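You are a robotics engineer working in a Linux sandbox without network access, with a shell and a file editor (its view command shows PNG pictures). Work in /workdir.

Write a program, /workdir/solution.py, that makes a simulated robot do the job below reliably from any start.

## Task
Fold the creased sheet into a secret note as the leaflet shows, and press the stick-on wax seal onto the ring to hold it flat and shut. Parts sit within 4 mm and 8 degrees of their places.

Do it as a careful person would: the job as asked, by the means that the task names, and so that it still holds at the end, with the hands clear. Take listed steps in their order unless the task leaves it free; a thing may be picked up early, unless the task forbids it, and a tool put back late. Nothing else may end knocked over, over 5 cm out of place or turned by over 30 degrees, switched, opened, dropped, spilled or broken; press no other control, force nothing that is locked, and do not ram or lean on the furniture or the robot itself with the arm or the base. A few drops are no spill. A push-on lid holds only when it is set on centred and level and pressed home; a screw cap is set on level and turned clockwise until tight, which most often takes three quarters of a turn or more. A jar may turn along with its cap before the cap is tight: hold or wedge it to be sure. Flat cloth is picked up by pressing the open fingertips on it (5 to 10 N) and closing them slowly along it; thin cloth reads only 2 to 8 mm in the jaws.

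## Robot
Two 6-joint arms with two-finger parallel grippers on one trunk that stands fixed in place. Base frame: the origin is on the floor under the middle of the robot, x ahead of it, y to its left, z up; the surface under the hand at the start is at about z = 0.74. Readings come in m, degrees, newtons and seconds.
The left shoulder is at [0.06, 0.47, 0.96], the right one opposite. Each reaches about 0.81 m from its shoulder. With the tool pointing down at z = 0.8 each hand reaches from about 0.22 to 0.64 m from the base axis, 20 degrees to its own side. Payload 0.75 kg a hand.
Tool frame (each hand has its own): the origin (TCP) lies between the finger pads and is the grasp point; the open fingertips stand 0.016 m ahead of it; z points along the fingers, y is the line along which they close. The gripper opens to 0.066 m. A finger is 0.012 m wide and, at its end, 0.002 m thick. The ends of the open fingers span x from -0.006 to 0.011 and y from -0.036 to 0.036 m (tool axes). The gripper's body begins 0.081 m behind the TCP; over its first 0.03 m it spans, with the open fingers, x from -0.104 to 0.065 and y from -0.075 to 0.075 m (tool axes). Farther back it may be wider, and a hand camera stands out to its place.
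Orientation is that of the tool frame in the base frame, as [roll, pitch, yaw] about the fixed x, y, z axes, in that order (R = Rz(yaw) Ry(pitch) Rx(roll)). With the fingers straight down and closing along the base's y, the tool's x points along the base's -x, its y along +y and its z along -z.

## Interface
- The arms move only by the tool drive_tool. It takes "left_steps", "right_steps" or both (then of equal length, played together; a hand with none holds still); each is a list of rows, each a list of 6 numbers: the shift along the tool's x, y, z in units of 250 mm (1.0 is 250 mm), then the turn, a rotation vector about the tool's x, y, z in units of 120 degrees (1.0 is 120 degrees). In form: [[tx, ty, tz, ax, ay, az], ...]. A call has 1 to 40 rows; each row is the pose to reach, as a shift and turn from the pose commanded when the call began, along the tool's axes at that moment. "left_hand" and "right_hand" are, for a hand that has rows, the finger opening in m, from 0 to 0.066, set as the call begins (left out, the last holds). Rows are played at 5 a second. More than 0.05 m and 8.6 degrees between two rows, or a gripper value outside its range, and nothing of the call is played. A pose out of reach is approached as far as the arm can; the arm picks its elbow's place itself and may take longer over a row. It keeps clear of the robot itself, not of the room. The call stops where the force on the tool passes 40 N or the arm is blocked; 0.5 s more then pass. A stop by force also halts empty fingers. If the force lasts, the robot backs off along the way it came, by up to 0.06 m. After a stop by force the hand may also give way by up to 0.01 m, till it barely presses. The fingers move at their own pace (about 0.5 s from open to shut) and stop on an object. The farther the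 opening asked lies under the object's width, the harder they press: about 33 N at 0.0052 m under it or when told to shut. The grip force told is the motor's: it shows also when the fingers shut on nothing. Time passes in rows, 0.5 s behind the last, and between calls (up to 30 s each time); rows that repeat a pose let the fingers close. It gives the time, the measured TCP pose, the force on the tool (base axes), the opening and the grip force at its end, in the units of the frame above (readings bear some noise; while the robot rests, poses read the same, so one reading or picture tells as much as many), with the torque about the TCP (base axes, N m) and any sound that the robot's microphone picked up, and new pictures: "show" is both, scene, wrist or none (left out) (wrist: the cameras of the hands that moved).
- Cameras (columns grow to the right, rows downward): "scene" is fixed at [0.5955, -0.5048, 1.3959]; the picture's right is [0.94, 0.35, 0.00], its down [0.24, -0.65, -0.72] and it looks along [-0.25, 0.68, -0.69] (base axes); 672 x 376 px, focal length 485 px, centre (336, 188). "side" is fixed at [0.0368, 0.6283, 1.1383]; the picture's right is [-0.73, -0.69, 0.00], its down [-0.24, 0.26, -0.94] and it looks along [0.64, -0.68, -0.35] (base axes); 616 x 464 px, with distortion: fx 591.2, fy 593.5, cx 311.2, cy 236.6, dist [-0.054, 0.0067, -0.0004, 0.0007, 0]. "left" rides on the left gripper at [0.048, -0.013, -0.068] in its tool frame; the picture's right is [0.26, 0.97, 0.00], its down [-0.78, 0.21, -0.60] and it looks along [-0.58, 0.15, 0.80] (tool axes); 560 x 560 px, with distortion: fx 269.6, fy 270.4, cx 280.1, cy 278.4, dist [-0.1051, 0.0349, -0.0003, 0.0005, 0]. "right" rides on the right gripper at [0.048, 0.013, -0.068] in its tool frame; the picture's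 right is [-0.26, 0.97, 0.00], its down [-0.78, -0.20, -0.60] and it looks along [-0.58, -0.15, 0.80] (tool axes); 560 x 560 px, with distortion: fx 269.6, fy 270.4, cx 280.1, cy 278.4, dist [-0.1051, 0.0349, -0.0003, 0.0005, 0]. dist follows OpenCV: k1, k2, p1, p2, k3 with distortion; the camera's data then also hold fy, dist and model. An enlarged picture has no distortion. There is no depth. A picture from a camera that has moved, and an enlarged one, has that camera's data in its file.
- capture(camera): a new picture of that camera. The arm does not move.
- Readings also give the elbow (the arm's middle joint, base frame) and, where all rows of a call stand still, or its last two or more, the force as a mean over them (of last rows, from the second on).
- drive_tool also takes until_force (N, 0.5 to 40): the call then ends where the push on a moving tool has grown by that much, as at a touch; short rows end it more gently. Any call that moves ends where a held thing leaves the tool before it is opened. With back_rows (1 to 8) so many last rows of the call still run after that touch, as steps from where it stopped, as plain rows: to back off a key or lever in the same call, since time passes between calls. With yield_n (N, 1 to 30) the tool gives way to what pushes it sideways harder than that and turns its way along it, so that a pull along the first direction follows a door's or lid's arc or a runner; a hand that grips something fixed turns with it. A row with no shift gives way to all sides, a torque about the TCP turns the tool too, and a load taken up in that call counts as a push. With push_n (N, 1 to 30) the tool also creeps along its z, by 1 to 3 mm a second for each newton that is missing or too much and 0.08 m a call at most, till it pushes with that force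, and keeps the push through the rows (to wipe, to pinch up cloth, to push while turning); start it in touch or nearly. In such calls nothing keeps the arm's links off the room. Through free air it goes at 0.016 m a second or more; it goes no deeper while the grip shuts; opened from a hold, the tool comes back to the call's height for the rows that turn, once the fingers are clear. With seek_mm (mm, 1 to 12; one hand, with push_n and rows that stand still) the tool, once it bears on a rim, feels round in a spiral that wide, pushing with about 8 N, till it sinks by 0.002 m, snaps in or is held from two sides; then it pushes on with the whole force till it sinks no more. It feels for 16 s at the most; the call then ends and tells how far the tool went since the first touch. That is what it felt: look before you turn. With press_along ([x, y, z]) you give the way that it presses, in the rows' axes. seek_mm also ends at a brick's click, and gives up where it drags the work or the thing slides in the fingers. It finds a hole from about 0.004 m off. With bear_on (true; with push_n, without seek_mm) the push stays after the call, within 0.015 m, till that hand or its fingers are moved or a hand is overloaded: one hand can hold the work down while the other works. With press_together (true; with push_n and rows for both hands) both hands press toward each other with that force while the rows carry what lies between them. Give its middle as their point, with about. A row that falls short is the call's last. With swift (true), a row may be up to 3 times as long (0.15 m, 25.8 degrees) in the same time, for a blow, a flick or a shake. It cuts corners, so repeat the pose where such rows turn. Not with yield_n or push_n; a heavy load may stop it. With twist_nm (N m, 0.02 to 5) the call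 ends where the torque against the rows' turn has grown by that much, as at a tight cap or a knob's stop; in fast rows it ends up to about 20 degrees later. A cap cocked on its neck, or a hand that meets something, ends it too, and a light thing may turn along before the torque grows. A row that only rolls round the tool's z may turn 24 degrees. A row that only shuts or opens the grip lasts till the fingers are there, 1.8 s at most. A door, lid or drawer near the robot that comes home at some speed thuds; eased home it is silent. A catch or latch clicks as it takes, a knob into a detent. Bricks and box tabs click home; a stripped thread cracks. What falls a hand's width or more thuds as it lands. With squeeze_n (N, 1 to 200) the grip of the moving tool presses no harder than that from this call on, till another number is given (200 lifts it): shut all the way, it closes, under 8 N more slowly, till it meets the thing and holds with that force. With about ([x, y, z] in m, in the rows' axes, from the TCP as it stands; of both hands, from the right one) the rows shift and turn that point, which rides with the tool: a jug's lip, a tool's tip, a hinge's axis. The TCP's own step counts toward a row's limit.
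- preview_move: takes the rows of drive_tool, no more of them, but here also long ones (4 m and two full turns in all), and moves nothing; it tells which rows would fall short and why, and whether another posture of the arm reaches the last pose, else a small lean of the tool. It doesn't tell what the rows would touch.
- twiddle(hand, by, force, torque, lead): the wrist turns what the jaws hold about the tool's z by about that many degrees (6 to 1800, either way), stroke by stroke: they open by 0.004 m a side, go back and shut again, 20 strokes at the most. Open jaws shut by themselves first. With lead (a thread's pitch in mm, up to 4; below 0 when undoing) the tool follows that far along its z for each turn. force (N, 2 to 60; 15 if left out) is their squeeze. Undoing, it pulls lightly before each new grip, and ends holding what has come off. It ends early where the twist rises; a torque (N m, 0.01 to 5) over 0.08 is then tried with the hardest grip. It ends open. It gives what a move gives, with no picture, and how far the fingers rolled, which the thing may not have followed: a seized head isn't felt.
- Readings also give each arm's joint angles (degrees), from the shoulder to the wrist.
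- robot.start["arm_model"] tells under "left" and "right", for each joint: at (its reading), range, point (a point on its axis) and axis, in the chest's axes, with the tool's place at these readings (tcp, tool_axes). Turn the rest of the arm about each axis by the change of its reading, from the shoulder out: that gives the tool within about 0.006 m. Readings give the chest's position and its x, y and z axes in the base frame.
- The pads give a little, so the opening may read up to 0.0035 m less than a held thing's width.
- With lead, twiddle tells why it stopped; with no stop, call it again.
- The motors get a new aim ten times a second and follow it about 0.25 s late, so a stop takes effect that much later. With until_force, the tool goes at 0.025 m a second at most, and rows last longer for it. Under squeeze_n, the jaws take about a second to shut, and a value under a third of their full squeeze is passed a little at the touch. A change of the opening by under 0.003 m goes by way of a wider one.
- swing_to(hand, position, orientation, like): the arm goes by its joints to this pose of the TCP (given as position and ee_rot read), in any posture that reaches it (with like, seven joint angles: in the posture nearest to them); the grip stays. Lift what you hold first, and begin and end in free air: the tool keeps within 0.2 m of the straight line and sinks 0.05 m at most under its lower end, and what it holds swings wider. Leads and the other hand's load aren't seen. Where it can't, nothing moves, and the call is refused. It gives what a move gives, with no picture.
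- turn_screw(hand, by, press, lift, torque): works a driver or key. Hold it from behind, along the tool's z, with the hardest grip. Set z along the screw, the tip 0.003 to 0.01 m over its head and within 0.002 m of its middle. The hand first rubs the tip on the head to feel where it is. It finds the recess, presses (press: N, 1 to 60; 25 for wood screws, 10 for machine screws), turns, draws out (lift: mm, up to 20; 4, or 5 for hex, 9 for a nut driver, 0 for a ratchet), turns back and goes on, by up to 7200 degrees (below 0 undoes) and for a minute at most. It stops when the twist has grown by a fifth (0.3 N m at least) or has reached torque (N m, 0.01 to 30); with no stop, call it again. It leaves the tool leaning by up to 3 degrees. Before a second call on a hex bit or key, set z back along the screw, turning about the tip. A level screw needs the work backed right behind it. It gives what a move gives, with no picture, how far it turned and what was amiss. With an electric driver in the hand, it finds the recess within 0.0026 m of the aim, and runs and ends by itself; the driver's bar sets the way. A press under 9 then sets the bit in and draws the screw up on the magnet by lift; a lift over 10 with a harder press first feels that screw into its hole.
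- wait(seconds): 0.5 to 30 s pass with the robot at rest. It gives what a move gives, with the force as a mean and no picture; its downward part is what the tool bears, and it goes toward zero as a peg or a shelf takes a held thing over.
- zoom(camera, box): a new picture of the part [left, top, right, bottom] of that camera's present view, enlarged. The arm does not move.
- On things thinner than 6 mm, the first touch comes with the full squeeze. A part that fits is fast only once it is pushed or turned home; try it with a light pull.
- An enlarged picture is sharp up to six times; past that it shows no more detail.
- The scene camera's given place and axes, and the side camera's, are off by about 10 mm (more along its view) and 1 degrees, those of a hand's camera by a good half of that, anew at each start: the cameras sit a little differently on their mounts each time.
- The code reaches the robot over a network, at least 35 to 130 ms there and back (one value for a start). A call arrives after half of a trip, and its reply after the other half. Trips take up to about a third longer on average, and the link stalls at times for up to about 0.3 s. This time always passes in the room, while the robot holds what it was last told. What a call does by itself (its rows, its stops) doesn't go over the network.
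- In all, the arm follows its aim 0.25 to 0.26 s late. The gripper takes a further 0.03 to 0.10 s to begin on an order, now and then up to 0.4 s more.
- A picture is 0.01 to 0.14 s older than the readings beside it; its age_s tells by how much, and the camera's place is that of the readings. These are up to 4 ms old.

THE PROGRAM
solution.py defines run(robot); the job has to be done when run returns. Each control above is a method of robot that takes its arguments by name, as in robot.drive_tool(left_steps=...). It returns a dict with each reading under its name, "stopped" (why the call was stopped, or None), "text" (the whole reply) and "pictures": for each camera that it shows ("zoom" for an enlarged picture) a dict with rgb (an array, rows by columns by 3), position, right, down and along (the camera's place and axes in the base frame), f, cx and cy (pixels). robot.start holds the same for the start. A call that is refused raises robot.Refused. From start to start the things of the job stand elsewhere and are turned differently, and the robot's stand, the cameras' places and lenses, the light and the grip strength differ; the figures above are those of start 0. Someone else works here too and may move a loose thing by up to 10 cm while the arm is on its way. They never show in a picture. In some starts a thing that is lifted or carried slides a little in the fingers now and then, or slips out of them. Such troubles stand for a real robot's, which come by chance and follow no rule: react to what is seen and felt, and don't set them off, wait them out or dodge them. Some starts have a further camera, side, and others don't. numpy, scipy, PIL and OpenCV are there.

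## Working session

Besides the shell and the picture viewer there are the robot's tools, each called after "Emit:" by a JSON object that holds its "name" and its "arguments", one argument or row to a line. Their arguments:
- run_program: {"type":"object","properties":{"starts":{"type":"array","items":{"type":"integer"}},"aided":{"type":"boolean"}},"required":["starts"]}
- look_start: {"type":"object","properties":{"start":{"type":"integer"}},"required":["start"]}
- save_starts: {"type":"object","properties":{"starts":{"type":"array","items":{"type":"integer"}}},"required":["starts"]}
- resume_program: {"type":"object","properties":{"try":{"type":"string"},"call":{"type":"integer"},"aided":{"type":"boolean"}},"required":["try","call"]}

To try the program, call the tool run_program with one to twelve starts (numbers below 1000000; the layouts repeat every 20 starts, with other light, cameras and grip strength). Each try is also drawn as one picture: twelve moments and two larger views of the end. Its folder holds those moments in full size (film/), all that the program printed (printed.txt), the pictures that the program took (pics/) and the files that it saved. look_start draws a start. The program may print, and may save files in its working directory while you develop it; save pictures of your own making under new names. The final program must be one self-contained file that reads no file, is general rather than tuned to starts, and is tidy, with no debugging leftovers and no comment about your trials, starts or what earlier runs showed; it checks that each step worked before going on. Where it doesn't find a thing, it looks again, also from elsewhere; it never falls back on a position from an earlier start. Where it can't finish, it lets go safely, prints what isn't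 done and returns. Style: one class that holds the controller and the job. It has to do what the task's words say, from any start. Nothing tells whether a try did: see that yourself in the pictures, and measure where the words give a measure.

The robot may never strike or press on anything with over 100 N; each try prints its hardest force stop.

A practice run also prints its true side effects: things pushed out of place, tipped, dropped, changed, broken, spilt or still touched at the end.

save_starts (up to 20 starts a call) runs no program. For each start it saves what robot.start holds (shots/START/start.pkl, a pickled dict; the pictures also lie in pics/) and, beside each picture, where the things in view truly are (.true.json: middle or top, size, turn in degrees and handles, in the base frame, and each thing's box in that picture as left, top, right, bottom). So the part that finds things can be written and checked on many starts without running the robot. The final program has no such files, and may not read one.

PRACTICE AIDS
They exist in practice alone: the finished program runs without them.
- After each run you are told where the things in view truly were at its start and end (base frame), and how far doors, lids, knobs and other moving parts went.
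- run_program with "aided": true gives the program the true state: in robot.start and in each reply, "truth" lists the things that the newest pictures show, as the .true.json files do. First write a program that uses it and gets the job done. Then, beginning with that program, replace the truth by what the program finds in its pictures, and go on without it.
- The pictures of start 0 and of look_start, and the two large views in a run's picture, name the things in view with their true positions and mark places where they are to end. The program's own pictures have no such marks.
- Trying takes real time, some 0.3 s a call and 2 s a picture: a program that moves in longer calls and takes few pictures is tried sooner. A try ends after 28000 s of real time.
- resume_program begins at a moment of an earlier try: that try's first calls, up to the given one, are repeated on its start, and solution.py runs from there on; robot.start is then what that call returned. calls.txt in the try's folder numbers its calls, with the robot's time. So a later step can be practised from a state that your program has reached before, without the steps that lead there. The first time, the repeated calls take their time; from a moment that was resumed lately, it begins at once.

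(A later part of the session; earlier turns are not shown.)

```bash
cd /workdir; cat p3.py
```

```text
    # ---- sight ----

    def shoot(self, hand):
        picture = dict(self.robot.capture(camera=hand)["pictures"][hand], hand=hand)
        picture["image"] = picture["rgb"].astype("f4")
        picture["joints"] = self.joints(hand, camera_pose(picture) @ np.linalg.inv(self.mount[hand]))
        return picture

    def view(self, picture):
        """The transform from the room into the frame of the picture's camera."""
        hand = picture["hand"]
        return np.linalg.inv(self.true_camera(hand, picture["joints"], self.errors[hand]))

    def place(self):
        return self.lay["now"][:3].copy()

    def angles(self):
        return self.lay["now"][3:].copy()

    def sheet(self):
        return on_table(self.place())

    def expect(self, place=None, angles=None, shift=0.004, bend=1.5 * DEG):
        """Begin a new lay of the sheet, as it may have been moved or bent: its place (x, y, turn) and fold angles."""
        values = np.r_[self.place() if place is None else place, self.angles() if angles is None else angles]
        if self.lays and not any(sighting["lay"] == len(self.lays) - 1 for sighting in self.sightings):
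            self.lays.pop()
        self.lay = {"now": values, "prior": values.copy(), "spread": np.r_[shift, shift, shift * 8, bend * np.ones(4)]}
        self.lays.append(self.lay)
        self.adjust(1)

    def sighting_miss(self, sighting, x):
        camera = self.true_camera(sighting["hand"], sighting["joints"], x[:18])
        offset = unnudge(sighting["view"] @ np.linalg.inv(on_table(x[18:21])) @ camera)
        return sighting["rows"] @ np.r_[offset, x[21:] - sighting["angles"]] + sighting["rest"]

    def unknowns(self, sighting):
        """The indices and values of the arm's errors and the sheet's lay that bear on a sighting."""
        hand, lay = sighting["hand"], sighting["lay"]
        return (np.r_[18 * HANDS.index(hand) + np.arange(18), 36 + 7 * lay + np.arange(7)],
                np.r_[self.errors[hand], self.lays[lay]["now"]])

    def adjust(self, rounds=2):
        """Fit the arms' errors and every lay of the sheet to all pictures so far."""
        parts = [self.errors[hand] for hand in HANDS] + [lay["now"] for lay in self.lays]
        prior = np.concatenate([np.zeros(36)] + [lay["prior"] for lay in self.lays])
        spread = np.concatenate([ARM_SPREAD] * 2 + [lay["spread"] for lay in self.lays])
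        for _ in range(rounds):
            x, terms = np.concatenate(parts), []
            for hand, fits in self.finger_fits.items():
                if fits:
                    at, rows, rest = min(fits, key=lambda fit: sum(np.linalg.norm(fit[0] - other[0]) for other in fits))
                    terms.append((18 * HANDS.index(hand) + np.arange(12, 18), rows @ (self.errors[hand][12:] - at) + rest, rows, 1))
            for sighting in self.sightings:
                indices, values = self.unknowns(sighting)
                fresh = "slope" not in sighting
                if fresh or np.abs(values - sighting["at"]).max() > 0.002:
                    sighting["at"], sighting["slope"] = values, slopes(lambda v: self.sighting_miss(sighting, v), values)[1]
                miss = self.sighting_miss(sighting, values)
                terms.append((indices, miss, sighting["slope"], 1 if fresh else 1 / (1 + miss @ miss / 40)))
            information, pull = np.diag(spread ** -2.0), (x - prior) / spread ** 2
            for indices, miss, slope, weight in terms:
                information[np.ix_(indices, indices)] += weight * slope.T @ slope
                pull[indices] += weight * slope.T @ miss
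            x -= np.linalg.solve(information, pull)
            for part, values in zip(parts, np.split(x, np.cumsum([len(part) for part in parts]))):
                part[:] = values
        self.covariance = np.linalg.inv(information)

    def surprise(self, sighting):
        """How badly a sighting fits the present estimate, in squared standard deviations."""
        indices, values = self.unknowns(sighting)
        miss, slope = slopes(lambda x: self.sighting_miss(sighting, x), values)
        return miss @ np.linalg.solve(np.eye(len(miss)) + slope @ self.covariance[np.ix_(indices, indices)] @ slope.T, miss)

    def fit_fingers(self, picture):
        """Find the camera's mount from the outline of the open fingers."""
        hand, image = picture["hand"], picture["image"].max(2)
        lines = finger_lines(WIDE)
        spans = [np.linspace(0.25, 0.8, 8), np.linspace(0.08, 1, 24), np.linspace(0.08, 1, 24)] * 2
        points = np.vstack([a + t[:, None] * (b - a) for (a, b), t in zip(lines, spans)])
        ways = np.vstack([[b - a] * len(t) for (a, b), t in zip(lines, spans)])
        inside = np.sign(points[:, 1:2]) * [0, WIDE / 2 + 0.003, 0]

        def edges(errors):
            view = np.linalg.inv(self.mount[hand] @ nudge(errors))
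            pixels, outward = normals(picture, apply(view, points), ways @ view[:3, :3].T)
            return pixels, outward * np.sign(((pixels - project(picture, apply(view, inside))) * outward).sum(1))[:, None]

        shifts = np.mgrid[-15:15.1:1.5, -15:15.1:1.5, -30:30.1:3].reshape(3, -1).T * 1e-3
        outward = edges(np.zeros(6))[1]
        pixels = project(picture, apply(np.linalg.inv(self.mount[hand]), points) - shifts[:, None])
        dark = cv2.GaussianBlur((image < 72).astype("f4"), (0, 0), 2)
        score = (sample(dark, pixels - 4 * outward) - sample(dark, pixels + 4 * outward)).mean(1)
        guess = np.r_[shifts[score.argmax()], 0, 0, 0]
        for reach in (10, 6, 3, 2):
            pixels, outward = edges(guess)
            found, good = find_steps(image, pixels, outward, reach, finger_to_room)
            guess, miss, slope = refine(lambda x: ((edges(x)[0] - found) * outward).sum(1)[good],
                                        guess, ARM_SPREAD[12:], reach / 3)
        if (np.abs(miss) < 0.7).sum() >= 70:
            self.finger_fits[hand].append((guess, *condense(slope, miss, reach / 3, PICTURE_SPREAD / 2)))

    def search_sheet(self, picture, angles, reach, turn_reach):
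        """The sheet's place, near the expected one, that best explains the paper and table in a picture."""
        image, view = picture["image"], self.view(picture)
        green = greenness(image)
        paper = cv2.GaussianBlur(((green < 0.09) & (image.min(2) > 90)).astype("f4") - (green > 0.12), (0, 0), 2)
        outline = np.vstack(panels(angles))
        hull = outline[cv2.convexHull(outline[:, :2].astype("f4"), returnPoints=False)[:, 0]]
        closed = np.vstack([hull, hull[:1]])
        run = np.r_[0, np.linalg.norm(np.diff(closed, axis=0), axis=1).cumsum()]
        rim = np.array([np.interp((np.arange(40) + 0.5) / 40 * run[-1], run, column) for column in closed.T]).T
        outward = unit(np.cross(np.roll(rim, -1, 0) - np.roll(rim, 1, 0), UP))
        place = self.place()
        for span, turn_span, step in ((reach, turn_reach, 0.012), (0.012, 6 * DEG, 0.004)):
            probes = np.vstack([rim - outward * step, rim + outward * step])
            shifts = np.array([(x, y, 0) for x, y in product(np.arange(-span, span + 1e-9, step), repeat=2)])
            best = []
            for spin in np.arange(-turn_span, turn_span + 1e-9, step * 8):
                points = apply(view @ on_table(place + UP * spin), probes) + (shifts @ view[:3, :3].T)[:, None]
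                seen = sample(paper, project(picture, points))
                score = (seen[:, :40] - seen[:, 40:]).mean(1)
                best.append((score.max(), place + shifts[score.argmax()] + UP * spin))
            place = max(best, key=lambda entry: entry[0])[1]
        return place

    def fit_sheet(self, picture, place, angles):
        """Fit the camera's pose and the fold angles to the sheet's outline; counts its points that match and that don't."""
        image, view = picture["image"], self.view(picture) @ on_table(place)
        spread, guess = np.r_[[0.015] * 3, [3 * DEG] * 3, np.sqrt(np.diag(self.covariance)[-4:]) + DEG], np.zeros(10)

        def shapes(x):
            moved = np.linalg.inv(nudge(x[:6])) @ view
            return [apply(moved, shape) for shape in panels(angles + x[6:])]

        def residuals(x):
            return ((project(picture, EDGE_POINTS[good] @ np.vstack(shapes(x))) - found[good]) * outward[good]).sum(1)

        for reach in (14, 8, 4, 3):
            outlines = shapes(guess)
            points, ways = EDGE_POINTS @ np.vstack(outlines), EDGE_WAYS @ np.vstack(outlines)
            pixels, outward = normals(picture, points, ways)
            beside = 0.0015 * unit(np.cross(points, ways))
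            side = covered(outlines, unit(points) + beside) * 1 - covered(outlines, unit(points) - beside)
            outward = outward * side[:, None]
            found, good = find_steps(image, pixels, outward, reach, paper_to_table)
            shown = (side != 0) & (points[:, 2] > 0.03) & (np.abs(pixels - np.array(image.shape[1::-1]) / 2) < 270).all(1)
            good &= shown
            inner, outer = sample(image, pixels - 4 * outward), sample(image, pixels + 4 * outward)
            bare = shown & (greenness(inner) > 0.12)
            if good.sum() < 25:
                return {"angles": angles, "matched": 0, "missed": bare.sum()}
            guess, miss, _ = refine(residuals, guess, spread, reach / 5)
        view, angles = np.linalg.inv(nudge(guess[:6])) @ view, angles + guess[6:]
        miss, slope = slopes(residuals, np.zeros(10))
        rows, rest = condense(slope / np.hypot(0.6, miss)[:, None], miss, 0.6, np.r_[PICTURE_SPREAD, 0.1 * DEG + np.abs(angles) / 200])
        matched = np.zeros(len(good), bool)
        matched[good] = np.abs(miss) < 1
        beyond = shown & (inner.min(1) > 90) & (np.abs(outer / (inner + 1) - 1).max(1) < 0.12)
        return {"hand": picture["hand"], "joints": picture["joints"], "view": view, "angles": angles, "rows": rows,
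                "rest": rest, "place": place_of(np.linalg.inv(self.view(picture)) @ view), "matched": matched.sum(),
                "missed": (~matched & (bare | good | beyond)).sum()}

    def recognise(self, pictures):
        """Sightings of the sheet that agree in all the pictures, searched ever farther off; a doubted fold may have any angle."""
        guesses = [self.angles()]
        if self.doubted is not None:
            guesses += [np.where(np.arange(4) == self.doubted, angle * DEG, guesses[0]) for angle in range(15, 176, 20)]
        searches = ((0, 0), (0.048, 18 * DEG), (0.144, 48 * DEG), (0.204, np.pi / 2))
        for reach, turn_reach in searches if self.sightings else searches[-1:]:
            trials = []
            for angles in guesses:
                place = self.search_sheet(pictures[-1], angles, reach, turn_reach) if reach else self.place()
                for flip in (0, np.pi) if turn_reach > 1 else (0,):
                    fits = [self.fit_sheet(picture, place + UP * flip, angles) for picture in pictures]
                    score = sum(min(fit["matched"], 80) / 2 - fit["missed"] for fit in fits) - 2 * bool(trials)
                    trials.append((score - np.ptp([fit["angles"] for fit in fits], axis=0).max() / (2 * DEG), flip, fits))
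            score, flip, fits = max(trials, key=lambda trial: trial[0])
            clear = all(score > rival + 8 for rival, other, _ in trials if other != flip)
            if clear and all(fit["matched"] > max(50, 4 * fit["missed"]) for fit in fits):
                return fits
        return []

    def take_in(self, picture, sighting):
        """Add a sighting to the estimate; True if it shows that the sheet has been moved."""
        sighting["lay"] = len(self.lays) - 1
        moved = not self.sightings or self.surprise(sighting) > 60
        if moved:
            self.expect(sighting["place"], sighting["angles"], 0.05, 3 * DEG)
            sighting["lay"] = len(self.lays) - 1
        self.sightings.append(sighting)
        self.adjust(3)
        self.chart(picture)
        return moved

    def chart(self, picture):
        """Note where the table is bare, and from that its near edge and the leaflet's foot, each as x and slant."""
        points = apply(self.view(picture), CHART)
        pixels = project(picture, points)
        colour = sample(picture["image"], pixels)
        outlines = [apply(self.view(picture) @ self.sheet(), shape * (1.07, 1.12, 1)) for shape in panels(self.angles())]
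        shown = (unit(points)[..., 2] > 0.6) & ~covered(outlines, points)
        bare = greenness(colour) > 0.12
        self.free += 0.5 * (shown & (bare | (colour.max(-1) > 90))) * (2 * bare - 1 - self.free)
        gain = np.select([self.free > 0.1, self.free < -0.1], [1, -3], -0.1)
        lines = np.array(list(product(CHART[0, :, 0], np.arange(-0.36, 0.361, 0.02))))
        columns = np.searchsorted(CHART[0, :-1, 0], lines[:, :1] + lines[:, 1:] * CHART[:, 0, 1])
        score = gain.cumsum(1)[np.arange(len(CHART)), columns].sum(1)
        middle = lines[:, 0] + 0.07 * lines[:, 1]
        self.far = lines[np.where(middle > 0.47, score, -np.inf).argmax()] - (0.004, 0)
        self.near = lines[np.where(middle < 0.29, score, np.inf).argmin()]

    def viewpoint(self, hand, centre, heading, lean, back, distance=0.15):
        """A pose within reach whose camera looks at a point; the azimuths count from the shoulder's."""
        home = azimuth(self.shoulder(hand) - centre)
        rotation = attitude(home + SIDE[hand] * heading * DEG, lean * DEG, home + SIDE[hand] * back * DEG)
        target = pose(rotation, centre - rotation @ [0.02, 0, distance])
        target[2, 3] = max(target[2, 3], TABLE + 0.12)
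        while np.linalg.norm(apply(target, (0, 0, -WRIST_BEHIND)) - self.shoulder(hand)) > 0.55:
            target[:3, 3] += 0.005 * bearing(home)
        return target

    def locate(self):
        """Find the sheet with the left hand's camera, from other viewpoints too if need be; a doubted fold takes two views."""
        self.park("right")
        side = np.clip(wrap(self.place()[2] + np.pi / 2 - azimuth(self.shoulder("left") - self.sheet()[:3, 3])) / DEG, -60, 10)
        views = [(None, side, 46, side, 0.16), (None, 30, 10, 30, 0.2), (WORK_AREA_MIDDLE, 15, 0, 0, 0.25),
                 ((0.36, 0.03), 60, 0, 0, 0.25), ((0.38, 0.24), -30, 0, 0, 0.25), ((0.46, 0.1), -100, 0, 0, 0.25)]
        count, pictures = 1 if self.doubted is None else 2, []
        for centre, *view in views[2 - count if self.sightings else 2:]:
            self.travel("left", self.viewpoint("left", np.r_[centre or self.place()[:2], TABLE], *view))
            pictures = [*pictures, self.shoot("left")][-count:]
            if not self.finger_fits["left"]:
                self.fit_fingers(pictures[-1])
                self.adjust()
            sightings = self.recognise(pictures) if len(pictures) == count else []
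            for picture, sighting in zip(pictures, sightings):
                self.take_in(picture, sighting)
            if sightings:
                self.doubted = None
                return
        raise RuntimeError("the sheet was not found")

    def calibrate(self, hand):
        """Look at the sheet from several postures, to learn where this arm truly goes."""
        self.park(OTHER[hand])
        views, seen = [(110, 25, 50), (50, 0, 0), (20, 35, -45), (-40, 20, -50), (-110, 30, -30), (-20, 15, 40)], 0
        for view in views * 3:
            self.travel(hand, self.viewpoint(hand, self.sheet()[:3, 3], *view))
            picture = self.shoot(hand)
            if len(self.finger_fits[hand]) < 5:
                self.fit_fingers(picture)
                self.adjust(1)
            for sighting in self.recognise([picture]):
                seen += not self.take_in(picture, sighting)
            if seen == len(views):
                break
        if seen < 4:
            raise RuntimeError(f"the {hand} camera does not see the sheet")
        self.calibrated.add(hand)

    def confirm(self, hand):
        """Just before a touch, see that the sheet still lies where it was; gives the picture."""
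        picture, planned = self.shoot(hand), self.place()
        sighting = self.fit_sheet(picture, planned, self.angles())
        if sighting["matched"] > max(40, 5 * sighting["missed"]):
            self.take_in(picture, sighting)
        moved = self.place() - planned
        if sighting["missed"] > max(20, sighting["matched"] / 2) or np.hypot(*moved[:2]) + 0.1 * abs(wrap(moved[2])) > 0.015:
            raise RuntimeError("the sheet has been moved")
        return picture

    def see_star(self, picture, height):
        """The seal's star as if it lay level at a height: its middle, the bearing of a point, its size against the true one."""
        red, green, blue = picture["image"].transpose(2, 0, 1)
        yellow = ((green > 1.5 * blue + 10) & (red > 0.9 * green) & (green > 0.62 * red)).astype("u1")
        wax = (red > 1.7 * green + 5) & (red > 1.6 * blue)
        masks, view, stars = np.dstack([yellow, wax]).astype("f4"), self.view(picture), []
        camera = np.linalg.inv(view)
        grid = np.add.outer(*np.arange(-0.022, 0.0221, 0.0004) * [[1], [1j]])
        for size, pixel in list(zip(*cv2.connectedComponentsWithStats(yellow)[2:]))[1:]:
            way = camera[:3, :3] @ ray(picture, pixel)
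            if size[4] < 30 or way[2] > -0.3:
                continue
            middle = camera[:3, 3] + way * (height - camera[2, 3]) / way[2]
            star, rim = sample(masks, project(picture, apply(view, middle + np.dstack([grid.real, grid.imag, 0 * grid.real])))).T
            star, rim = star.T + 1e-9, rim.T
            centre, scale = (star * grid).sum() / star.sum(), np.sqrt(star.sum() * 0.0004 ** 2 / STAR_AREA)
            spokes = grid - centre
            points = (star * spokes ** 5 / (abs(spokes) ** 3 + 1e-12)).sum() / (star * abs(spokes) ** 2).sum()
            if 0.6 < scale < 1.25 and abs(points) > 0.3 and rim[abs(abs(spokes) - 0.017 * scale) < 0.002].mean() > 0.8:
                stars.append((abs(points), middle + (centre.real, centre.imag, 0), np.angle(points) / 5, scale))
        return max(stars, key=lambda star: star[0])[1:] if stars else None

    def see_seal(self, picture):
        """Note the frame of the seal's underside, on its holder or lower down; False if the picture doesn't show it."""
        star, camera = self.see_star(picture, HOLDER_TOP + SEAL_THICKNESS), np.linalg.inv(self.view(picture))[:3, 3]
        on_holder = star is not None and camera[2] - (camera[2] - star[0][2]) / star[2] > TABLE + 0.028
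        if not on_holder:
            star = self.see_star(picture, TABLE + SEAL_THICKNESS + 0.001)
            if star is None:
                return False
        backs = star[1] + np.arange(5) * 72 * DEG
        if on_holder:
            probes = np.array([(x, y, -SEAL_THICKNESS) for x in (0.03, 0.04, 0.05, 0.06) for y in np.linspace(-0.03, 0.03, 7)]
                              + [(0.075, y, -SEAL_THICKNESS) for y in np.linspace(-0.03, 0.03, 14)])
            colours = [sample(picture["image"], project(picture, apply(self.view(picture) @ pose(turn(UP * back), star[0]), probes)))
                       for back in backs]
            bare = greenness(np.array(colours)) > 0.12
            back = backs[np.argmax(bare[:, 28:].mean(1) - 2 * bare[:, :28].mean(1))]
            self.holder = star[0] + HOLDER_BEHIND * bearing(back)
        else:
            back = backs[np.argmax(np.cos(backs - (0 if self.seal is None else azimuth(self.seal[:3, 1]))))]
        self.seal = pose(turn(UP * (back - np.pi / 2)), star[0] - UP * SEAL_THICKNESS)
        return True

    def find_seal(self):
        """Look for the seal with the right hand's camera: where it was last, then over the table."""
        spots = [(0.41, -0.15), (0.34, -0.03), (0.3, -0.22), (0.5, -0.2), (0.47, -0.04), (0.38, -0.3)]
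        for spot in spots if self.seal is None else [self.seal[:2, 3], *spots]:
            self.travel("right", self.viewpoint("right", np.r_[spot, TABLE], -50, 0, 0, 0.19))
            if self.see_seal(self.shoot("right")):
                return
        raise RuntimeError("the seal was not found")

    def see_ring(self, picture):
        """The middle of the ring that is printed on the closed note, in the sheet's frame, or None."""
        ways, offsets = bearing(np.arange(60) * 6 * DEG), np.arange(-0.009, 0.009, 0.0003)
        centre, view = RING, self.view(picture) @ self.sheet()
        for _ in range(2):
            points = centre + (RING_RADIUS + offsets)[:, None] * ways[:, None]
            red = sample(picture["image"][..., 0], project(picture, apply(view, points)))
            paper = np.minimum(red[:, :-12], red[:, 12:])
            dip = (paper - red[:, 6:-6]) / (paper + 20)
            good, found = dip.max(1) > 0.15, offsets[6 + dip.argmax(1)]
            if good.sum() < 25:
                return None
            shift, miss, _ = refine(lambda x: (ways[:, :2] @ x[:2] + x[2] - found)[good], np.zeros(3), (0.01, 0.01, 0.001), 0.001, 6)
            centre = centre + (*shift[:2], 0)
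        return centre if (np.abs(miss) < 0.001).sum() >= 22 else None
```

```bash
cd /workdir; wc p*.py; head -c 29000 p4.py
```

```text
  293  1821 13146 p1.py
  333  2336 19751 p2.py
  342  2462 21156 p3.py
  315  1700 16281 p4.py
   16    54   978 plt.py
 1299  8373 71312 total

    # ---- planning ----

    def clearance(self, points):
        """How far points are from the leaflet, the robot's trunk, the things at the table's side and the seal's holder."""
        x, y, z = np.moveaxis(points, -1, 0)
        distances = [(self.far[0] + self.far[1] * y + LEAFLET_SLOPE * (z - TABLE) - x) * 0.9,
                     outside(np.minimum(x - TRUNK_FRONT, y - WORK_AREA_RIGHT), z - TRUNK_TOP)]
        if self.holder is not None:
            distances.append(outside(np.hypot(x - self.holder[0], y - self.holder[1]) - HOLDER_RADIUS, z - self.holder[2]))
        return np.minimum.reduce(distances)

    def room(self, hand, tools, opening):
        """The least room that a hand has through series of poses, from the things around it and its joints' limits."""
        joints, (centres, radii) = self.rough_joints(hand, tools), hand_balls(tools, opening)
        slack = np.minimum(joints - SAFE_JOINTS[0], SAFE_JOINTS[1] - joints).min((-1, -2))
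        flips = (np.abs(np.diff(joints, axis=-2)) > 2).any((-1, -2))
        return np.minimum(0.1 * slack, (self.clearance(centres) - radii).min((-1, -2))) - flips

    def sheet_room(self, places, angles):
        """How much room the sheet has at places, from the things around it and from the table's edge."""
        frames = on_table(places)
        rim, feet = (points @ np.swapaxes(frames[..., :3, :3], -1, -2) + frames[..., None, :3, 3]
                     for points in (EDGE_POINTS[::3] @ np.vstack(panels(angles)), panels(angles)[-1]))
        return np.minimum(self.clearance(rim).min(-1) + 0.004, (feet[..., 0] - self.near[0] - self.near[1] * feet[..., 1]).min(-1) + 0.025)

    def plan(self, step, places):
        """For each place of the sheet, the room there is for a step; for the first, the best hold and moves."""
        worker, holds = WORKER[step], hold_options(step)
        angles = np.where(np.arange(4) < step, np.maximum(self.angles(), PRESSED_ANGLES), self.angles())
        phases = seal_options() if step == SEAL else (lift_options(step, angles), press_options(step, angles))
        sheets = on_table(places)[:, None, None]
        margins = np.minimum(self.room(OTHER[worker], sheets @ holds, 0), self.sheet_room(places, angles)[:, None])
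        moves = []
        for options, opening in zip(phases, (WIDE, 0)):
            gaps = np.array([hand_gap(options, opening, hold, 0) for hold in holds[:, 1]])
            rooms = np.array([self.room(worker, sheet @ options, opening) for sheet in sheets])
            merits = np.minimum(np.minimum(rooms[:, None], gaps), AMPLE) - np.linspace(0, 0.004, len(options))
            margins = np.minimum(margins, merits.max(-1))
            moves.append(options[merits[0].argmax(-1)])
        best = np.argmax(margins[0] - np.linspace(0, 0.002, len(holds)))
        return margins.max(-1), (holds[best], *(move[best] for move in moves))

    def best_place(self, step, leeway):
        """Where the sheet should lie for a step, its hem toward the left; None if it may stay."""
        here, choices = self.place(), []
        askew = abs(wrap(here[2]))
        spins = [(0, 0.004)] if step < SEAL and askew > 4 * DEG else []
        if step > FLAP or askew < 12 * DEG:
            margin = self.plan(step, [here])[0][0] + leeway
            if margin > ENOUGH:
                return None
            choices, spins = [(margin, None)], [(here[2], 0.002)] + spins
        for spin, cost in spins:
            places = stations(spin)
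            margins = self.plan(step, places)[0]
            best = np.argmax(margins - 0.02 * np.linalg.norm((places - here)[:, :2], axis=1))
            choices.append((min(margins[best], ENOUGH + 0.002) - cost, places[best]))
        return max(choices, key=lambda choice: choice[0])[1]

    def free_room(self, hand, tools, opening):
        """The room of a hand that moves the sheet on its own."""
        gap = hand_gap(tools, opening, parked(OTHER[hand]), WIDE)
        return np.minimum(self.room(hand, tools, opening), gap) - self.loaded(hand)

    def plan_carry(self, hand, fold, poses, shift):
        """The places through which a pinched sheet can go toward a shift and turn, and the least room on the way."""
        way, least = [self.place()], self.free_room(hand, self.sheet() @ poses[:4], WIDE)
        angles = np.maximum(self.angles(), CARRIED_ANGLES * (np.arange(4) == fold))
        for share in np.linspace(0, 1, int(abs(shift[2]) / (12 * DEG)) + 2) if least > 0.002 else ():
            ideal = way[0] + share * shift
            places = np.vstack([ideal, stations(ideal[2])])
            tools = on_table(places)[:, None] @ poses[2:]
            tools[:, 0] = on_table(way[-1]) @ poses[3]
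            margins = np.minimum(self.free_room(hand, tools, WIDE), self.sheet_room(places, angles))
            detour = sum(np.linalg.norm((places - other)[:, :2], axis=1) for other in (ideal, ideal, way[-1]))
            best = np.argmax(np.minimum(margins, ENOUGH) - 0.02 * detour)
            if margins[best] < 0:
                break
            way, least = way + [places[best]], min(least, margins[best])
        return way, least

    # ---- moving the sheet ----

    def approach(self, hand, poses, opening):
        """Go to the first of some poses in the sheet's frame, look once more, and give them in the room's frame."""
        self.travel(hand, self.sheet() @ poses[0], opening)
        self.confirm(hand)
        return self.sheet() @ poses

    def drag(self, goal):
        """Slide the sheet toward a place under one shut fingertip."""
        sheet, shift = self.sheet(), np.r_[(goal - self.place())[:2], 0]
        shift *= min(1, 0.12 / np.linalg.norm(shift))
        options = []
        for x, lean, hand, heading in product((0, -0.04, 0.04), (10, 20, 32), HANDS, (0, -60, 60)):
            home = azimuth(self.shoulder(hand) - sheet[:3, 3])
            contact = touch(apply(sheet, (x, 0.005, 0)), attitude(home + heading * DEG, lean * DEG, home))
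            poses = np.array([lifted(contact, 0.05), contact, shifted(contact, 1.08 * shift)])
            options.append((min(self.free_room(hand, poses, 0), ENOUGH) - 1e-4 * len(options), hand, poses))
        _, hand, poses = max(options, key=lambda option: option[0])
        self.park(OTHER[hand])
        _, contact, end = self.approach(hand, np.linalg.inv(sheet) @ poses, 0)
        self.bear(hand, contact, DRAG_FORCE)
        self.glide(hand, [end], 0.004, DRAG_FORCE)
        self.rise(hand, 0.03)
        self.expect(self.place() + shift, shift=0.01)

    def turn_sheet(self, goal):
        """Pinch the sheet by hem or flap and carry it round toward a place; or first drag it to where that can be done."""
        here, pinches = self.place(), list(product(HANDS, pinch_options(self.angles())))
        if not pinches:
            raise RuntimeError("there is no edge to turn the sheet by")
        spin, plans = wrap(goal[2] - here[2]), []
        for (hand, (fold, poses)), whole in product(pinches, (spin, spin - np.sign(spin) * 2 * np.pi)[:1 + (abs(spin) > 2.4)]):
            way, least = self.plan_carry(hand, fold, poses, np.r_[(goal - here)[:2], whole])
            left = abs(wrap(goal[2] - way[-1][2]))
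            if left < max(abs(spin) - 20 * DEG, DEG):
                plans.append((min(least, ENOUGH) - 0.03 * left - 5e-5 * len(plans), hand, fold, poses, way))
        if not plans:
            places = stations(here[2])
            rooms = [self.free_room(hand, on_table(places)[:, None] @ poses, WIDE) for hand, (_, poses) in pinches]
            margins = np.minimum(np.max(rooms, 0), self.sheet_room(places, self.angles()))
            return self.drag(places[np.argmax(np.minimum(margins, AMPLE) - 0.02 * np.linalg.norm(places - here, axis=1))])
        _, hand, fold, poses, way = max(plans, key=lambda plan: plan[0])
        self.park(OTHER[hand])
        _, start, grasp, carry = self.approach(hand, poses[:4], WIDE)
        self.glide(hand, [start])
        self.settle(hand, start)
        self.glide(hand, [grasp], 0.005)
        self.doubted, end = fold, on_table(way[-1]) @ poses
        try:
            self.grip(hand, 0)
            self.glide(hand, [carry], 0.006)
            self.glide(hand, [*on_table(way[1:]) @ poses[3], end[4]])
        finally:
            self.opening[hand] = WIDE
        self.grip(hand, WIDE)
        self.glide(hand, end[5:])
        self.expect(way[-1], np.maximum(self.angles(), PINCHED_ANGLES * (np.arange(4) == fold)), 0.02, 5 * DEG)

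    def bring(self, step):
        """Move the sheet till there is room for a step, and hold it down there; gives the working hand's moves."""
        for count in range(8):
            goal = self.best_place(step, 0.001 * count)
            if goal is None:
                break
            self.turn_sheet(goal) if abs(wrap(goal[2] - self.place()[2])) > DEG else self.drag(goal)
            self.locate()
        margins, (hold, *moves) = self.plan(step, [self.place()])
        if margins[0] < -0.005:
            raise RuntimeError("there is no room for both hands")
        self.park(WORKER[step])
        self.bear(OTHER[WORKER[step]], self.approach(OTHER[WORKER[step]], hold, 0)[1], HOLD_FORCE)
        self.expect(shift=0.002, bend=5 * DEG)
        return moves

    # ---- the job ----

    def prepare(self):
        """Learn the arms' errors, and where the seal's holder stands."""
        for hand in HANDS:
            if hand not in self.calibrated:
                self.calibrate(hand)
        self.park("left")
        self.find_seal()
        return True

    def fold(self, step):
        """Lead a panel over its crease and press the crease, unless it is folded already; True in that case."""
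        if self.angles()[step] > FOLDED_ANGLES[step]:
            return True
        hand, (lift, press) = WORKER[step], self.bring(step)
        if self.angles()[step] < 65 * DEG:
            lift = self.approach(hand, lift, WIDE)
            self.doubted = step
            self.glide(hand, [lift[1]])
            self.settle(hand, lift[1])
            self.glide(hand, lift[2:9], 0.006)
            self.glide(hand, lift[[7, 6, 5, 9]], 0.012)
        self.doubted, press = step, self.sheet() @ press
        self.travel(hand, press[0], 0)
        self.glide(hand, press[1:7], 0.008)
        for spot in (press[7], press[7:9].mean(0), press[8]):
            self.bear(hand, spot, PRESS_FORCE, 8)
            self.glide(hand, [lifted(spot, 0.007)])
        self.glide(hand, [press[9]], 0.012)
        self.expect(angles=np.where(np.arange(4) == step, PRESSED_ANGLES, self.angles()), bend=4 * DEG)
        self.park(hand)
        return False

    def pick_seal(self):
        """Take the seal by its rim, looking at it again on the way down."""
        grasps = np.array([seal_grasp(lean * DEG) for lean in (0, 12, 24)])
        joints = self.rough_joints("right", lifted(self.seal, 0.09) @ grasps)
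        self.grasp = grasps[np.argmax(np.minimum(joints[:, 2], SAFE_JOINTS[0, 2]))]
        self.travel("right", lifted(self.seal @ self.grasp, 0.09), SEAL_OPENING)
        for height in (0.035, 0.012, 0.01):
            if not self.see_seal(self.shoot("right")):
                raise RuntimeError("the seal has been moved")
            self.glide("right", [lifted(self.seal @ self.grasp, height)])
        self.settle("right", lifted(self.seal @ self.grasp, 0.01))
        self.glide("right", [self.seal @ self.grasp], 0.004)
        self.settle("right", self.seal @ self.grasp, 0.0008)
        self.grip("right", 0)
        self.glide("right", [lifted(self.seal @ self.grasp, 0.018)], 0.004)
        if not self.loaded("right"):
            raise RuntimeError("the seal is not in the hand")

    def set_seal(self):
        """Carry the seal low to the ring, see how it sits in the fingers, and stick it on."""
        def setting():
            return self.sheet() @ shifted(self.grasp, self.ring)

        height = (self.true_pose("right") - setting())[2, 3]
        if height > 0.1:
            self.travel("right", lifted(setting(), 0.06), 0)
        else:
            self.glide("right", [lifted(setting(), max(height, 0.03))])
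        for height in (0.03, 0.008):
            self.glide("right", [lifted(setting(), height)], 0.008)
            picture, tool = self.confirm("right"), self.true_pose("right")
            held = tool @ np.linalg.inv(self.grasp)
            star = self.see_star(picture, held[2, 3] + SEAL_THICKNESS)
            if star is None or not self.loaded("right"):
                raise RuntimeError("the seal is not in the hand")
            held = pose(turn(UP * wrap(5 * (star[1] - azimuth(held[:3, 1]))) / 5) @ held[:3, :3], (*star[0][:2], held[2, 3]))
            self.grasp = np.linalg.inv(held) @ tool
        self.bear("right", setting(), HOLD_FORCE, 3)
        self.grip("right", SEAL_OPENING)
        self.seal = setting() @ np.linalg.inv(self.grasp)
        self.rise("right", 0.03)

    def seal_miss(self):
        return np.linalg.norm((self.seal[:3, 3] - apply(self.sheet(), self.ring))[:2])

    def look_at_ring(self, height):
        self.travel("right", self.viewpoint("right", apply(self.sheet(), RING), -20, 15, 0, height))
        return self.confirm("right")

    def seal_note(self):
        """Hold the hem down, stick the seal on the ring and press it, unless that is done already; True in that case."""
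        if self.ring is not None and not self.loaded("right") and self.angles()[HEM] > 175 * DEG:
            self.park("left")
            if self.see_seal(self.look_at_ring(0.12)) and self.seal_miss() < 0.004:
                return True
            self.park("right")
        _, presses = self.bring(SEAL)
        self.doubted = HEM
        self.expect(angles=np.full(4, 179 * DEG), shift=0.002)
        for height in (0.12, 0.15, 0.1):
            if self.ring is None:
                self.ring = self.see_ring(self.look_at_ring(height))
        if self.ring is None:
            raise RuntimeError("the ring was not found")
        if not self.loaded("right"):
            self.find_seal()
            if self.seal_miss() > 0.004:
                self.pick_seal()
        if self.loaded("right"):
            self.set_seal()
        presses = shifted(self.sheet(), np.r_[(self.seal[:3, 3] - apply(self.sheet(), RING))[:2], 0]) @ presses
        self.glide("right", [presses[0]])
        self.grip("right", 0)
        for spot in presses[1:]:
            self.bear("right", spot, SEAL_FORCE, 8)
            self.glide("right", [lifted(spot, 0.007)])
        self.park("right")
        return False

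    def stand_back(self):
        for hand in sorted(HANDS, key=lambda hand: self.aim.get(hand) is not None):
            self.park(hand)

    def persist(self, action, *arguments):
        """Act and look again till the action finds its work done; after trouble, both hands first stand back."""
        trouble = None
        for attempt in range(8):
            try:
                if trouble or not self.sightings:
                    self.stand_back()
                if attempt or not self.sightings:
                    self.locate()
                trouble = None
                if action(*arguments):
                    return
            except (RuntimeError, self.robot.Refused) as error:
                trouble = error
        raise RuntimeError(trouble or "it does not stay in place")

    def leave(self):
        """Put the seal back if it is still in the hand, and clear both hands."""
        self.stand_back()
        if self.loaded("right"):
            self.travel("right", lifted(self.seal @ self.grasp, 0.03), 0)
            self.bear("right", self.seal @ self.grasp, 2)
            self.grip("right", SEAL_OPENING)
            self.park("right")

    def run(self):
        step = FLAP
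        try:
            self.persist(self.prepare)
            for step in STEPS:
                self.persist(self.seal_note) if step == SEAL else self.persist(self.fold, step)
        except RuntimeError as trouble:
            print(f"Not done: {', '.join(STEP_NAMES[step:])} ({trouble}).")
        try:
            self.leave()
        except (RuntimeError, self.robot.Refused) as trouble:
            print(f"The hands may not be clear ({trouble}).")


def run(robot):
    NoteFolder(robot).run()
```

```bash
cd /workdir; sed -n 1,62p p2.py; tail -8 p1.py; cat dev.py; cat off.py; cat sm.sh mk.sh b.sh
```

```text
def hand_balls(tools, opening):
    """Centres and radii of balls that cover a hand at the given poses; the first eight are the fingers."""
    fingers = [(x, side * (opening / 2 + y), z, radius) for side in (-1, 1) for x, y, z, radius in (
        (0.002, 0.003, 0.004, 0.009), (0, 0.005, -0.012, 0.014), (0, 0.007, -0.032, 0.021), (0, 0.004, -0.056, 0.027))]
    rail = [(0, y, -0.093, 0.02) for y in np.linspace(-0.06, 0.06, 7)]
    body = [(0, 0, -0.125, 0.034), (0, 0, -0.16, 0.038), (0, 0, -0.2, 0.042), (0.03, 0, -0.095, 0.016),
            (0.055, 0, -0.078, 0.015), (-0.05, 0, -0.122, 0.02), (-0.083, 0, -0.114, 0.034)]
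    balls = np.array(fingers + rail + body)
    return balls[:, :3] @ np.swapaxes(tools[..., :3, :3], -1, -2) + tools[..., None, :3, 3], balls[:, 3]


def hand_gap(tools, opening, other, other_opening):
    """The least distance between a hand that goes through series of poses and the other hand."""
    (centres, radii), (others, other_radii) = hand_balls(tools, opening), hand_balls(other, other_opening)
    distances = cdist(centres.reshape(-1, 3), others) - other_radii
    return (distances.min(1).reshape(centres.shape[:-1]) - radii).min((-1, -2))


def posture(shoulder, tools):
    """The arm's six joint angles for tool poses, but for their signs and zeros."""
    ahead = tools[..., :3, 2]
    reach = tools[..., :3, 3] - WRIST_BEHIND * ahead - shoulder
    stretch, across = np.linalg.norm(reach, axis=-1), unit(np.cross(UP, reach))
    rise, dip = (np.arccos(np.clip((stretch ** 2 + a * a - b * b) / (2 * stretch * a), -1, 1))
                 for a, b in ((UPPER_ARM, FOREARM), (FOREARM, UPPER_ARM)))
    forearm = np.cos(dip)[..., None] * unit(reach) + np.sin(dip)[..., None] * np.cross(across, unit(reach))
    pivot = unit(np.cross(forearm, ahead))
    return np.stack([azimuth(reach), -rise - np.arcsin(reach[..., 2] / stretch), rise + dip,
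                     np.arctan2((np.cross(across, pivot) * forearm).sum(-1), (across * pivot).sum(-1)),
                     np.arccos(np.clip((forearm * ahead).sum(-1), -1, 1)),
                     np.arctan2((pivot * tools[..., :3, 0]).sum(-1), (pivot * tools[..., :3, 1]).sum(-1))], -1)


def outside(beside, above):
    """The signed distance from a block, given the distances beside and above it."""
    return np.where((beside > 0) & (above > 0), np.hypot(beside, above), np.maximum(beside, above))


def parked(hand):
    return pose(attitude(np.pi), (0.32, SIDE[hand] * 0.31, TABLE + 0.22))


def on_arc(along, radius, angle):
    """In a crease's frame, a point on its panel's way over."""
    return np.array([along, -radius * np.cos(angle), radius * np.sin(angle)])


def hold_options(step):
    """Ways to hold the sheet down with shut fingers that lean away from the work: above the spot, and on it."""
    away = SIDE[OTHER[WORKER[step]]] * 90
    holds = [touch((*spot, 0), attitude(heading * DEG, lean * DEG, (away + swing) * DEG)) for spot in HOLD_SPOTS[step]
             for lean in (25, 38) for swing in (0, -35, 35) for heading in (180, 135, 225, away)]
    heights = [(centres[8:, 2] - radii[8:]).min() for centres, radii in (hand_balls(hold, 0) for hold in holds)]
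    return np.array([(lifted(hold, 0.05), hold) for hold, height in zip(holds, heights) if height > 0.03])


def lift_options(fold, angles):
    """Ways to slide the lower of the open fingers under a panel and lead it over its crease."""
    radius = (0.044, 0.028, 0.028, 0.036)[fold]
    alongs = {FLAP: (0, -0.05, 0.05), HEM: (0, -0.05, 0.05, -0.1, 0.1)}.get(fold, (0,))
    skews = (0, -15, 15) if fold in (FLAP, HEM) else (0, -22, 22, -45, 45, -62, 62)
    under, options = max(angles[fold] - 12 * DEG, 0.42 * angles[fold]), []

def condense(slope, miss, scale, noise):
    """Boil pixel residuals down to a few whitened rows, allowing for noise that all of them share."""
    basis, rows = np.linalg.qr(slope)
    white = np.linalg.inv(np.linalg.cholesky(np.eye(len(rows)) + (rows * noise ** 2) @ rows.T))
    return white @ rows, white @ basis.T @ (miss / np.hypot(scale, miss))




# ======== dev ========
import pickle,time,builtins,traceback
np.set_printoptions(precision=1,suppress=True,linewidth=170)
_log=open('log.txt','w')
def print(*a): builtins.print(*a,file=_log,flush=True)
NAMES=('front flap','left corner','right corner','hem')
def logged(name,show=lambda s,a,r:'',state=False):
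    def method(s,*a,**k):
        try: r=getattr(NoteFolder,name)(s,*a,**k)
        except Exception as e:
            if not getattr(e,'told',0): print('!! t%.0f'%s.reading['t'],name,repr(e)[:200],s.tr()); e.told=1
            raise
        text=show(s,a,r)
        if text is not None: print('t%.0f'%s.reading['t'],name,text,s.tr() if state else '')
        return r
    return method
def mm(p): return np.array(p)*[1e3,1e3,1/DEG]
class Dev(NoteFolder):
    def __init__(s,robot,real=None):
        if real is None: return NoteFolder.__init__(s,robot)
        class R: start=robot
        NoteFolder.__init__(s,R); s.robot=real; s.reading=real.start
    def truth(s): return {t['name']:t for t in (s.reading.get('truth') or [])}
    def tr(s):
        T=s.truth(); o='| T '+' '.join('%.0f'%abs(T['creased sheet '+n]['now']) if 'creased sheet '+n in T else '-' for n in NAMES)
        t=T.get('creased sheet')
        if t: o+=' (%.0f %.0f %.0f)'%(t['centre'][0]*1e3,t['centre'][1]*1e3,t['yaw'])
        return o
    def ts(s):
        t=s.truth().get('stick-on wax seal'); return '| TS %s %s %s'%(t['centre'],t['yaw'],t['tilt']) if t else ''
    def est(s): return 'E %s %s'%((s.angles()/DEG).round(),mm(s.place()).round())
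    def cnt(s): return '%d/%d'%(s.lastfit['matched'],s.lastfit['missed'])
    def fit_sheet(s,*a):
        s.lastfit=NoteFolder.fit_sheet(s,*a); return s.lastfit
    def recognise(s,*a):
        if len(a[0])>1 or not s.sightings: s.rec=[{k:v for k,v in p.items() if k!='image'} for p in a[0]]; s.save('rec_%.0f'%s.reading['t']); del s.rec
        r=NoteFolder.recognise(s,*a)
        if r: s.lastfit=r[-1]
        if len(r)>1: print('  views',[('%d/%d'%(g['matched'],g['missed']),(g['angles']/DEG).round().tolist()) for g in r])
        elif r: pass
        else: print('  not recognised',s.cnt())
        return r
    def take_in(s,p,g):
        g['lay']=len(s.lays)-1; x=s.surprise(g) if s.sightings else 0
        s.sur=x; r=NoteFolder.take_in(s,p,g)
        if r and x: print('  new lay, surprise %.0f'%x,s.cnt(),s.est(),s.tr())
        return r
    def locate(s):
        logged('locate',lambda s,a,r:s.cnt()+' '+s.est(),True)(s)
    def confirm(s,h):
        a=s.true_pose(h)[:3,3]-s.sheet()[:3,3]; s.sur=-1
        try: return logged('confirm',lambda s,a,r:None)(s,h)
        finally: print('  confirm',h,s.cnt(),'sur %.0f'%s.sur,'d',(s.true_pose(h)[:3,3]-s.sheet()[:3,3]-a)*1e3)
    calibrate=logged('calibrate',lambda s,a,r:'%s n%d fingers %d far %s near %s %s'%(a[0],len(s.sightings),len(s.finger_fits[a[0]]),np.array(s.far)*1e3,np.array(s.near)*1e3,s.est()),True)
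    find_seal=logged('find_seal',lambda s,a,r:'%s z%.0f holder %s %s'%(mm(place_of(s.seal)),s.seal[2,3]*1e3,s.holder is not None and s.holder[:2]*1e3,s.ts()))
    drag=logged('drag',lambda s,a,r:mm(a[0]),True)
    turn_sheet=logged('turn_sheet',lambda s,a,r:'%s -> %s fold %s'%(mm(a[0]),mm(s.place()),s.doubted),True)
    bring=logged('bring',lambda s,a,r:'%d margin %.1f'%(a[0],1e3*s.plan(a[0],[s.place()])[0][0]),True)
    pick_seal=logged('pick_seal',lambda s,a,r:'%s w %.4f %s'%(mm(place_of(s.seal)),s.reading['right_gripper_width'],s.ts()))
    set_seal=logged('set_seal',lambda s,a,r:'ring %s grasp %s %s'%(s.ring*1e3,mm(place_of(s.grasp)),s.ts()),True)
    for _n in ('travel','settle','bear','glide','park','prepare'): locals()[_n]=logged(_n,lambda s,a,r:None)
    def fold(s,step):
        if s.angles()[step]<=FOLDED_ANGLES[step]: s.mark('f%d'%step)
        return logged('fold',lambda s,a,r:None if r else a[0],True)(s,step)
    def seal_note(s):
        s.mark('seal'); return logged('seal_note',lambda s,a,r:'%s miss %.1f %s'%(r,s.seal_miss()*1e3,s.ts()),True)(s)
    def save(s,name): pickle.dump({k:v for k,v in s.__dict__.items() if k not in('robot','reading')},open(name+'.pkl','wb'))
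    def load(s,path): s.__dict__.update(pickle.load(open(path,'rb')))
    def mark(s,name):
        name+='_%.0f'%s.reading['t']; s.save(name); builtins.print('MARK',name,s.reading['t'],file=open('marks.txt','a'))
def snap(f,*cams):
    for c in cams: f.robot.capture(camera=c)
def resume(robot,start,path):
    f=Dev(pickle.load(open(f'/workdir/shots/{start}/start.pkl','rb')),robot); f.load('/workdir/runs/'+path); print('resumed',f.est(),f.tr()); return f
def run(robot):
    t=time.time()
    try: f=Dev(robot); f.run(); print('END t%.0f'%f.reading['t'],f.tr(),f.ts(),'real %.0f'%(time.time()-t))
    except Exception: print(traceback.format_exc()[-900:]); raise
import pickle,json,glob,time,sys
import numpy as np
exec(open('/workdir/core.py').read())
np.set_printoptions(precision=1,suppress=True,linewidth=170)
def things(s):
    out={}
    for p in sorted(glob.glob(f'/workdir/shots/{s}/pics/*.true.json')):
        for t in json.load(open(p))['things']:
            if t['name']=='grooved post' and 'grooved post' in out and out['grooved post']['centre'][0]<t['centre'][0]: continue
            out[t['name']]=t
    return out
def make(s):
    class R: start=pickle.load(open(f'/workdir/shots/{s}/start.pkl','rb'))
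    f=NoteFolder(R); T=things(s); L=T.get('leaflet',{'yaw':0,'centre':[0.70,0.1]}); yaw=(L['yaw']+45)%90-45
    c=np.array(L['centre'][:2])-0.0965*bearing(yaw*DEG)[:2]; sl=-np.tan(yaw*DEG)
    f.far=(c[0]-sl*c[1],sl); f.near=(T['grooved post']['centre'][0]-0.115,0)
    if 'seal holder' in T: f.holder=np.r_[T['seal holder']['centre'][:2],0.789]
    S=T['creased sheet']; f.expect(np.r_[S['centre'][:2],S['yaw']*DEG],FRESH_ANGLES,0.05)
    return f
def loadrec(s,path):
    f=make(s%20); f.__dict__.update(pickle.load(open(path,'rb')))
    for p in getattr(f,'rec',()): p['image']=p['rgb'].astype('f4')
    return f
#!/bin/bash
# short summary of the latest run (or run $1)
n=${1:-$(ls -d runs/* | tail -1 | cut -c6-8)}; for d in runs/${n}_*; do echo "== $d"; grep -v "  confirm\|views\| locate\|calibrate\|find_seal\|bring" $d/log.txt | cut -c1-${2:-150}; done
#!/bin/bash
# marks -> call numbers of the latest run
n=$(ls -d runs/* | tail -1 | cut -c6-8); for d in runs/${n}_*; do grep MARK $d/marks.txt | while read a b t; do echo -n "$d $b: "; awk -v t=$t '$2<=t+0.051{n=$1} END{print n}' $d/calls.txt; done; done
#!/bin/bash
cat p1.py p2.py p3.py p4.py > core.py
cat core.py dev.py $1 > solution.py; python3 -m py_compile solution.py
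```

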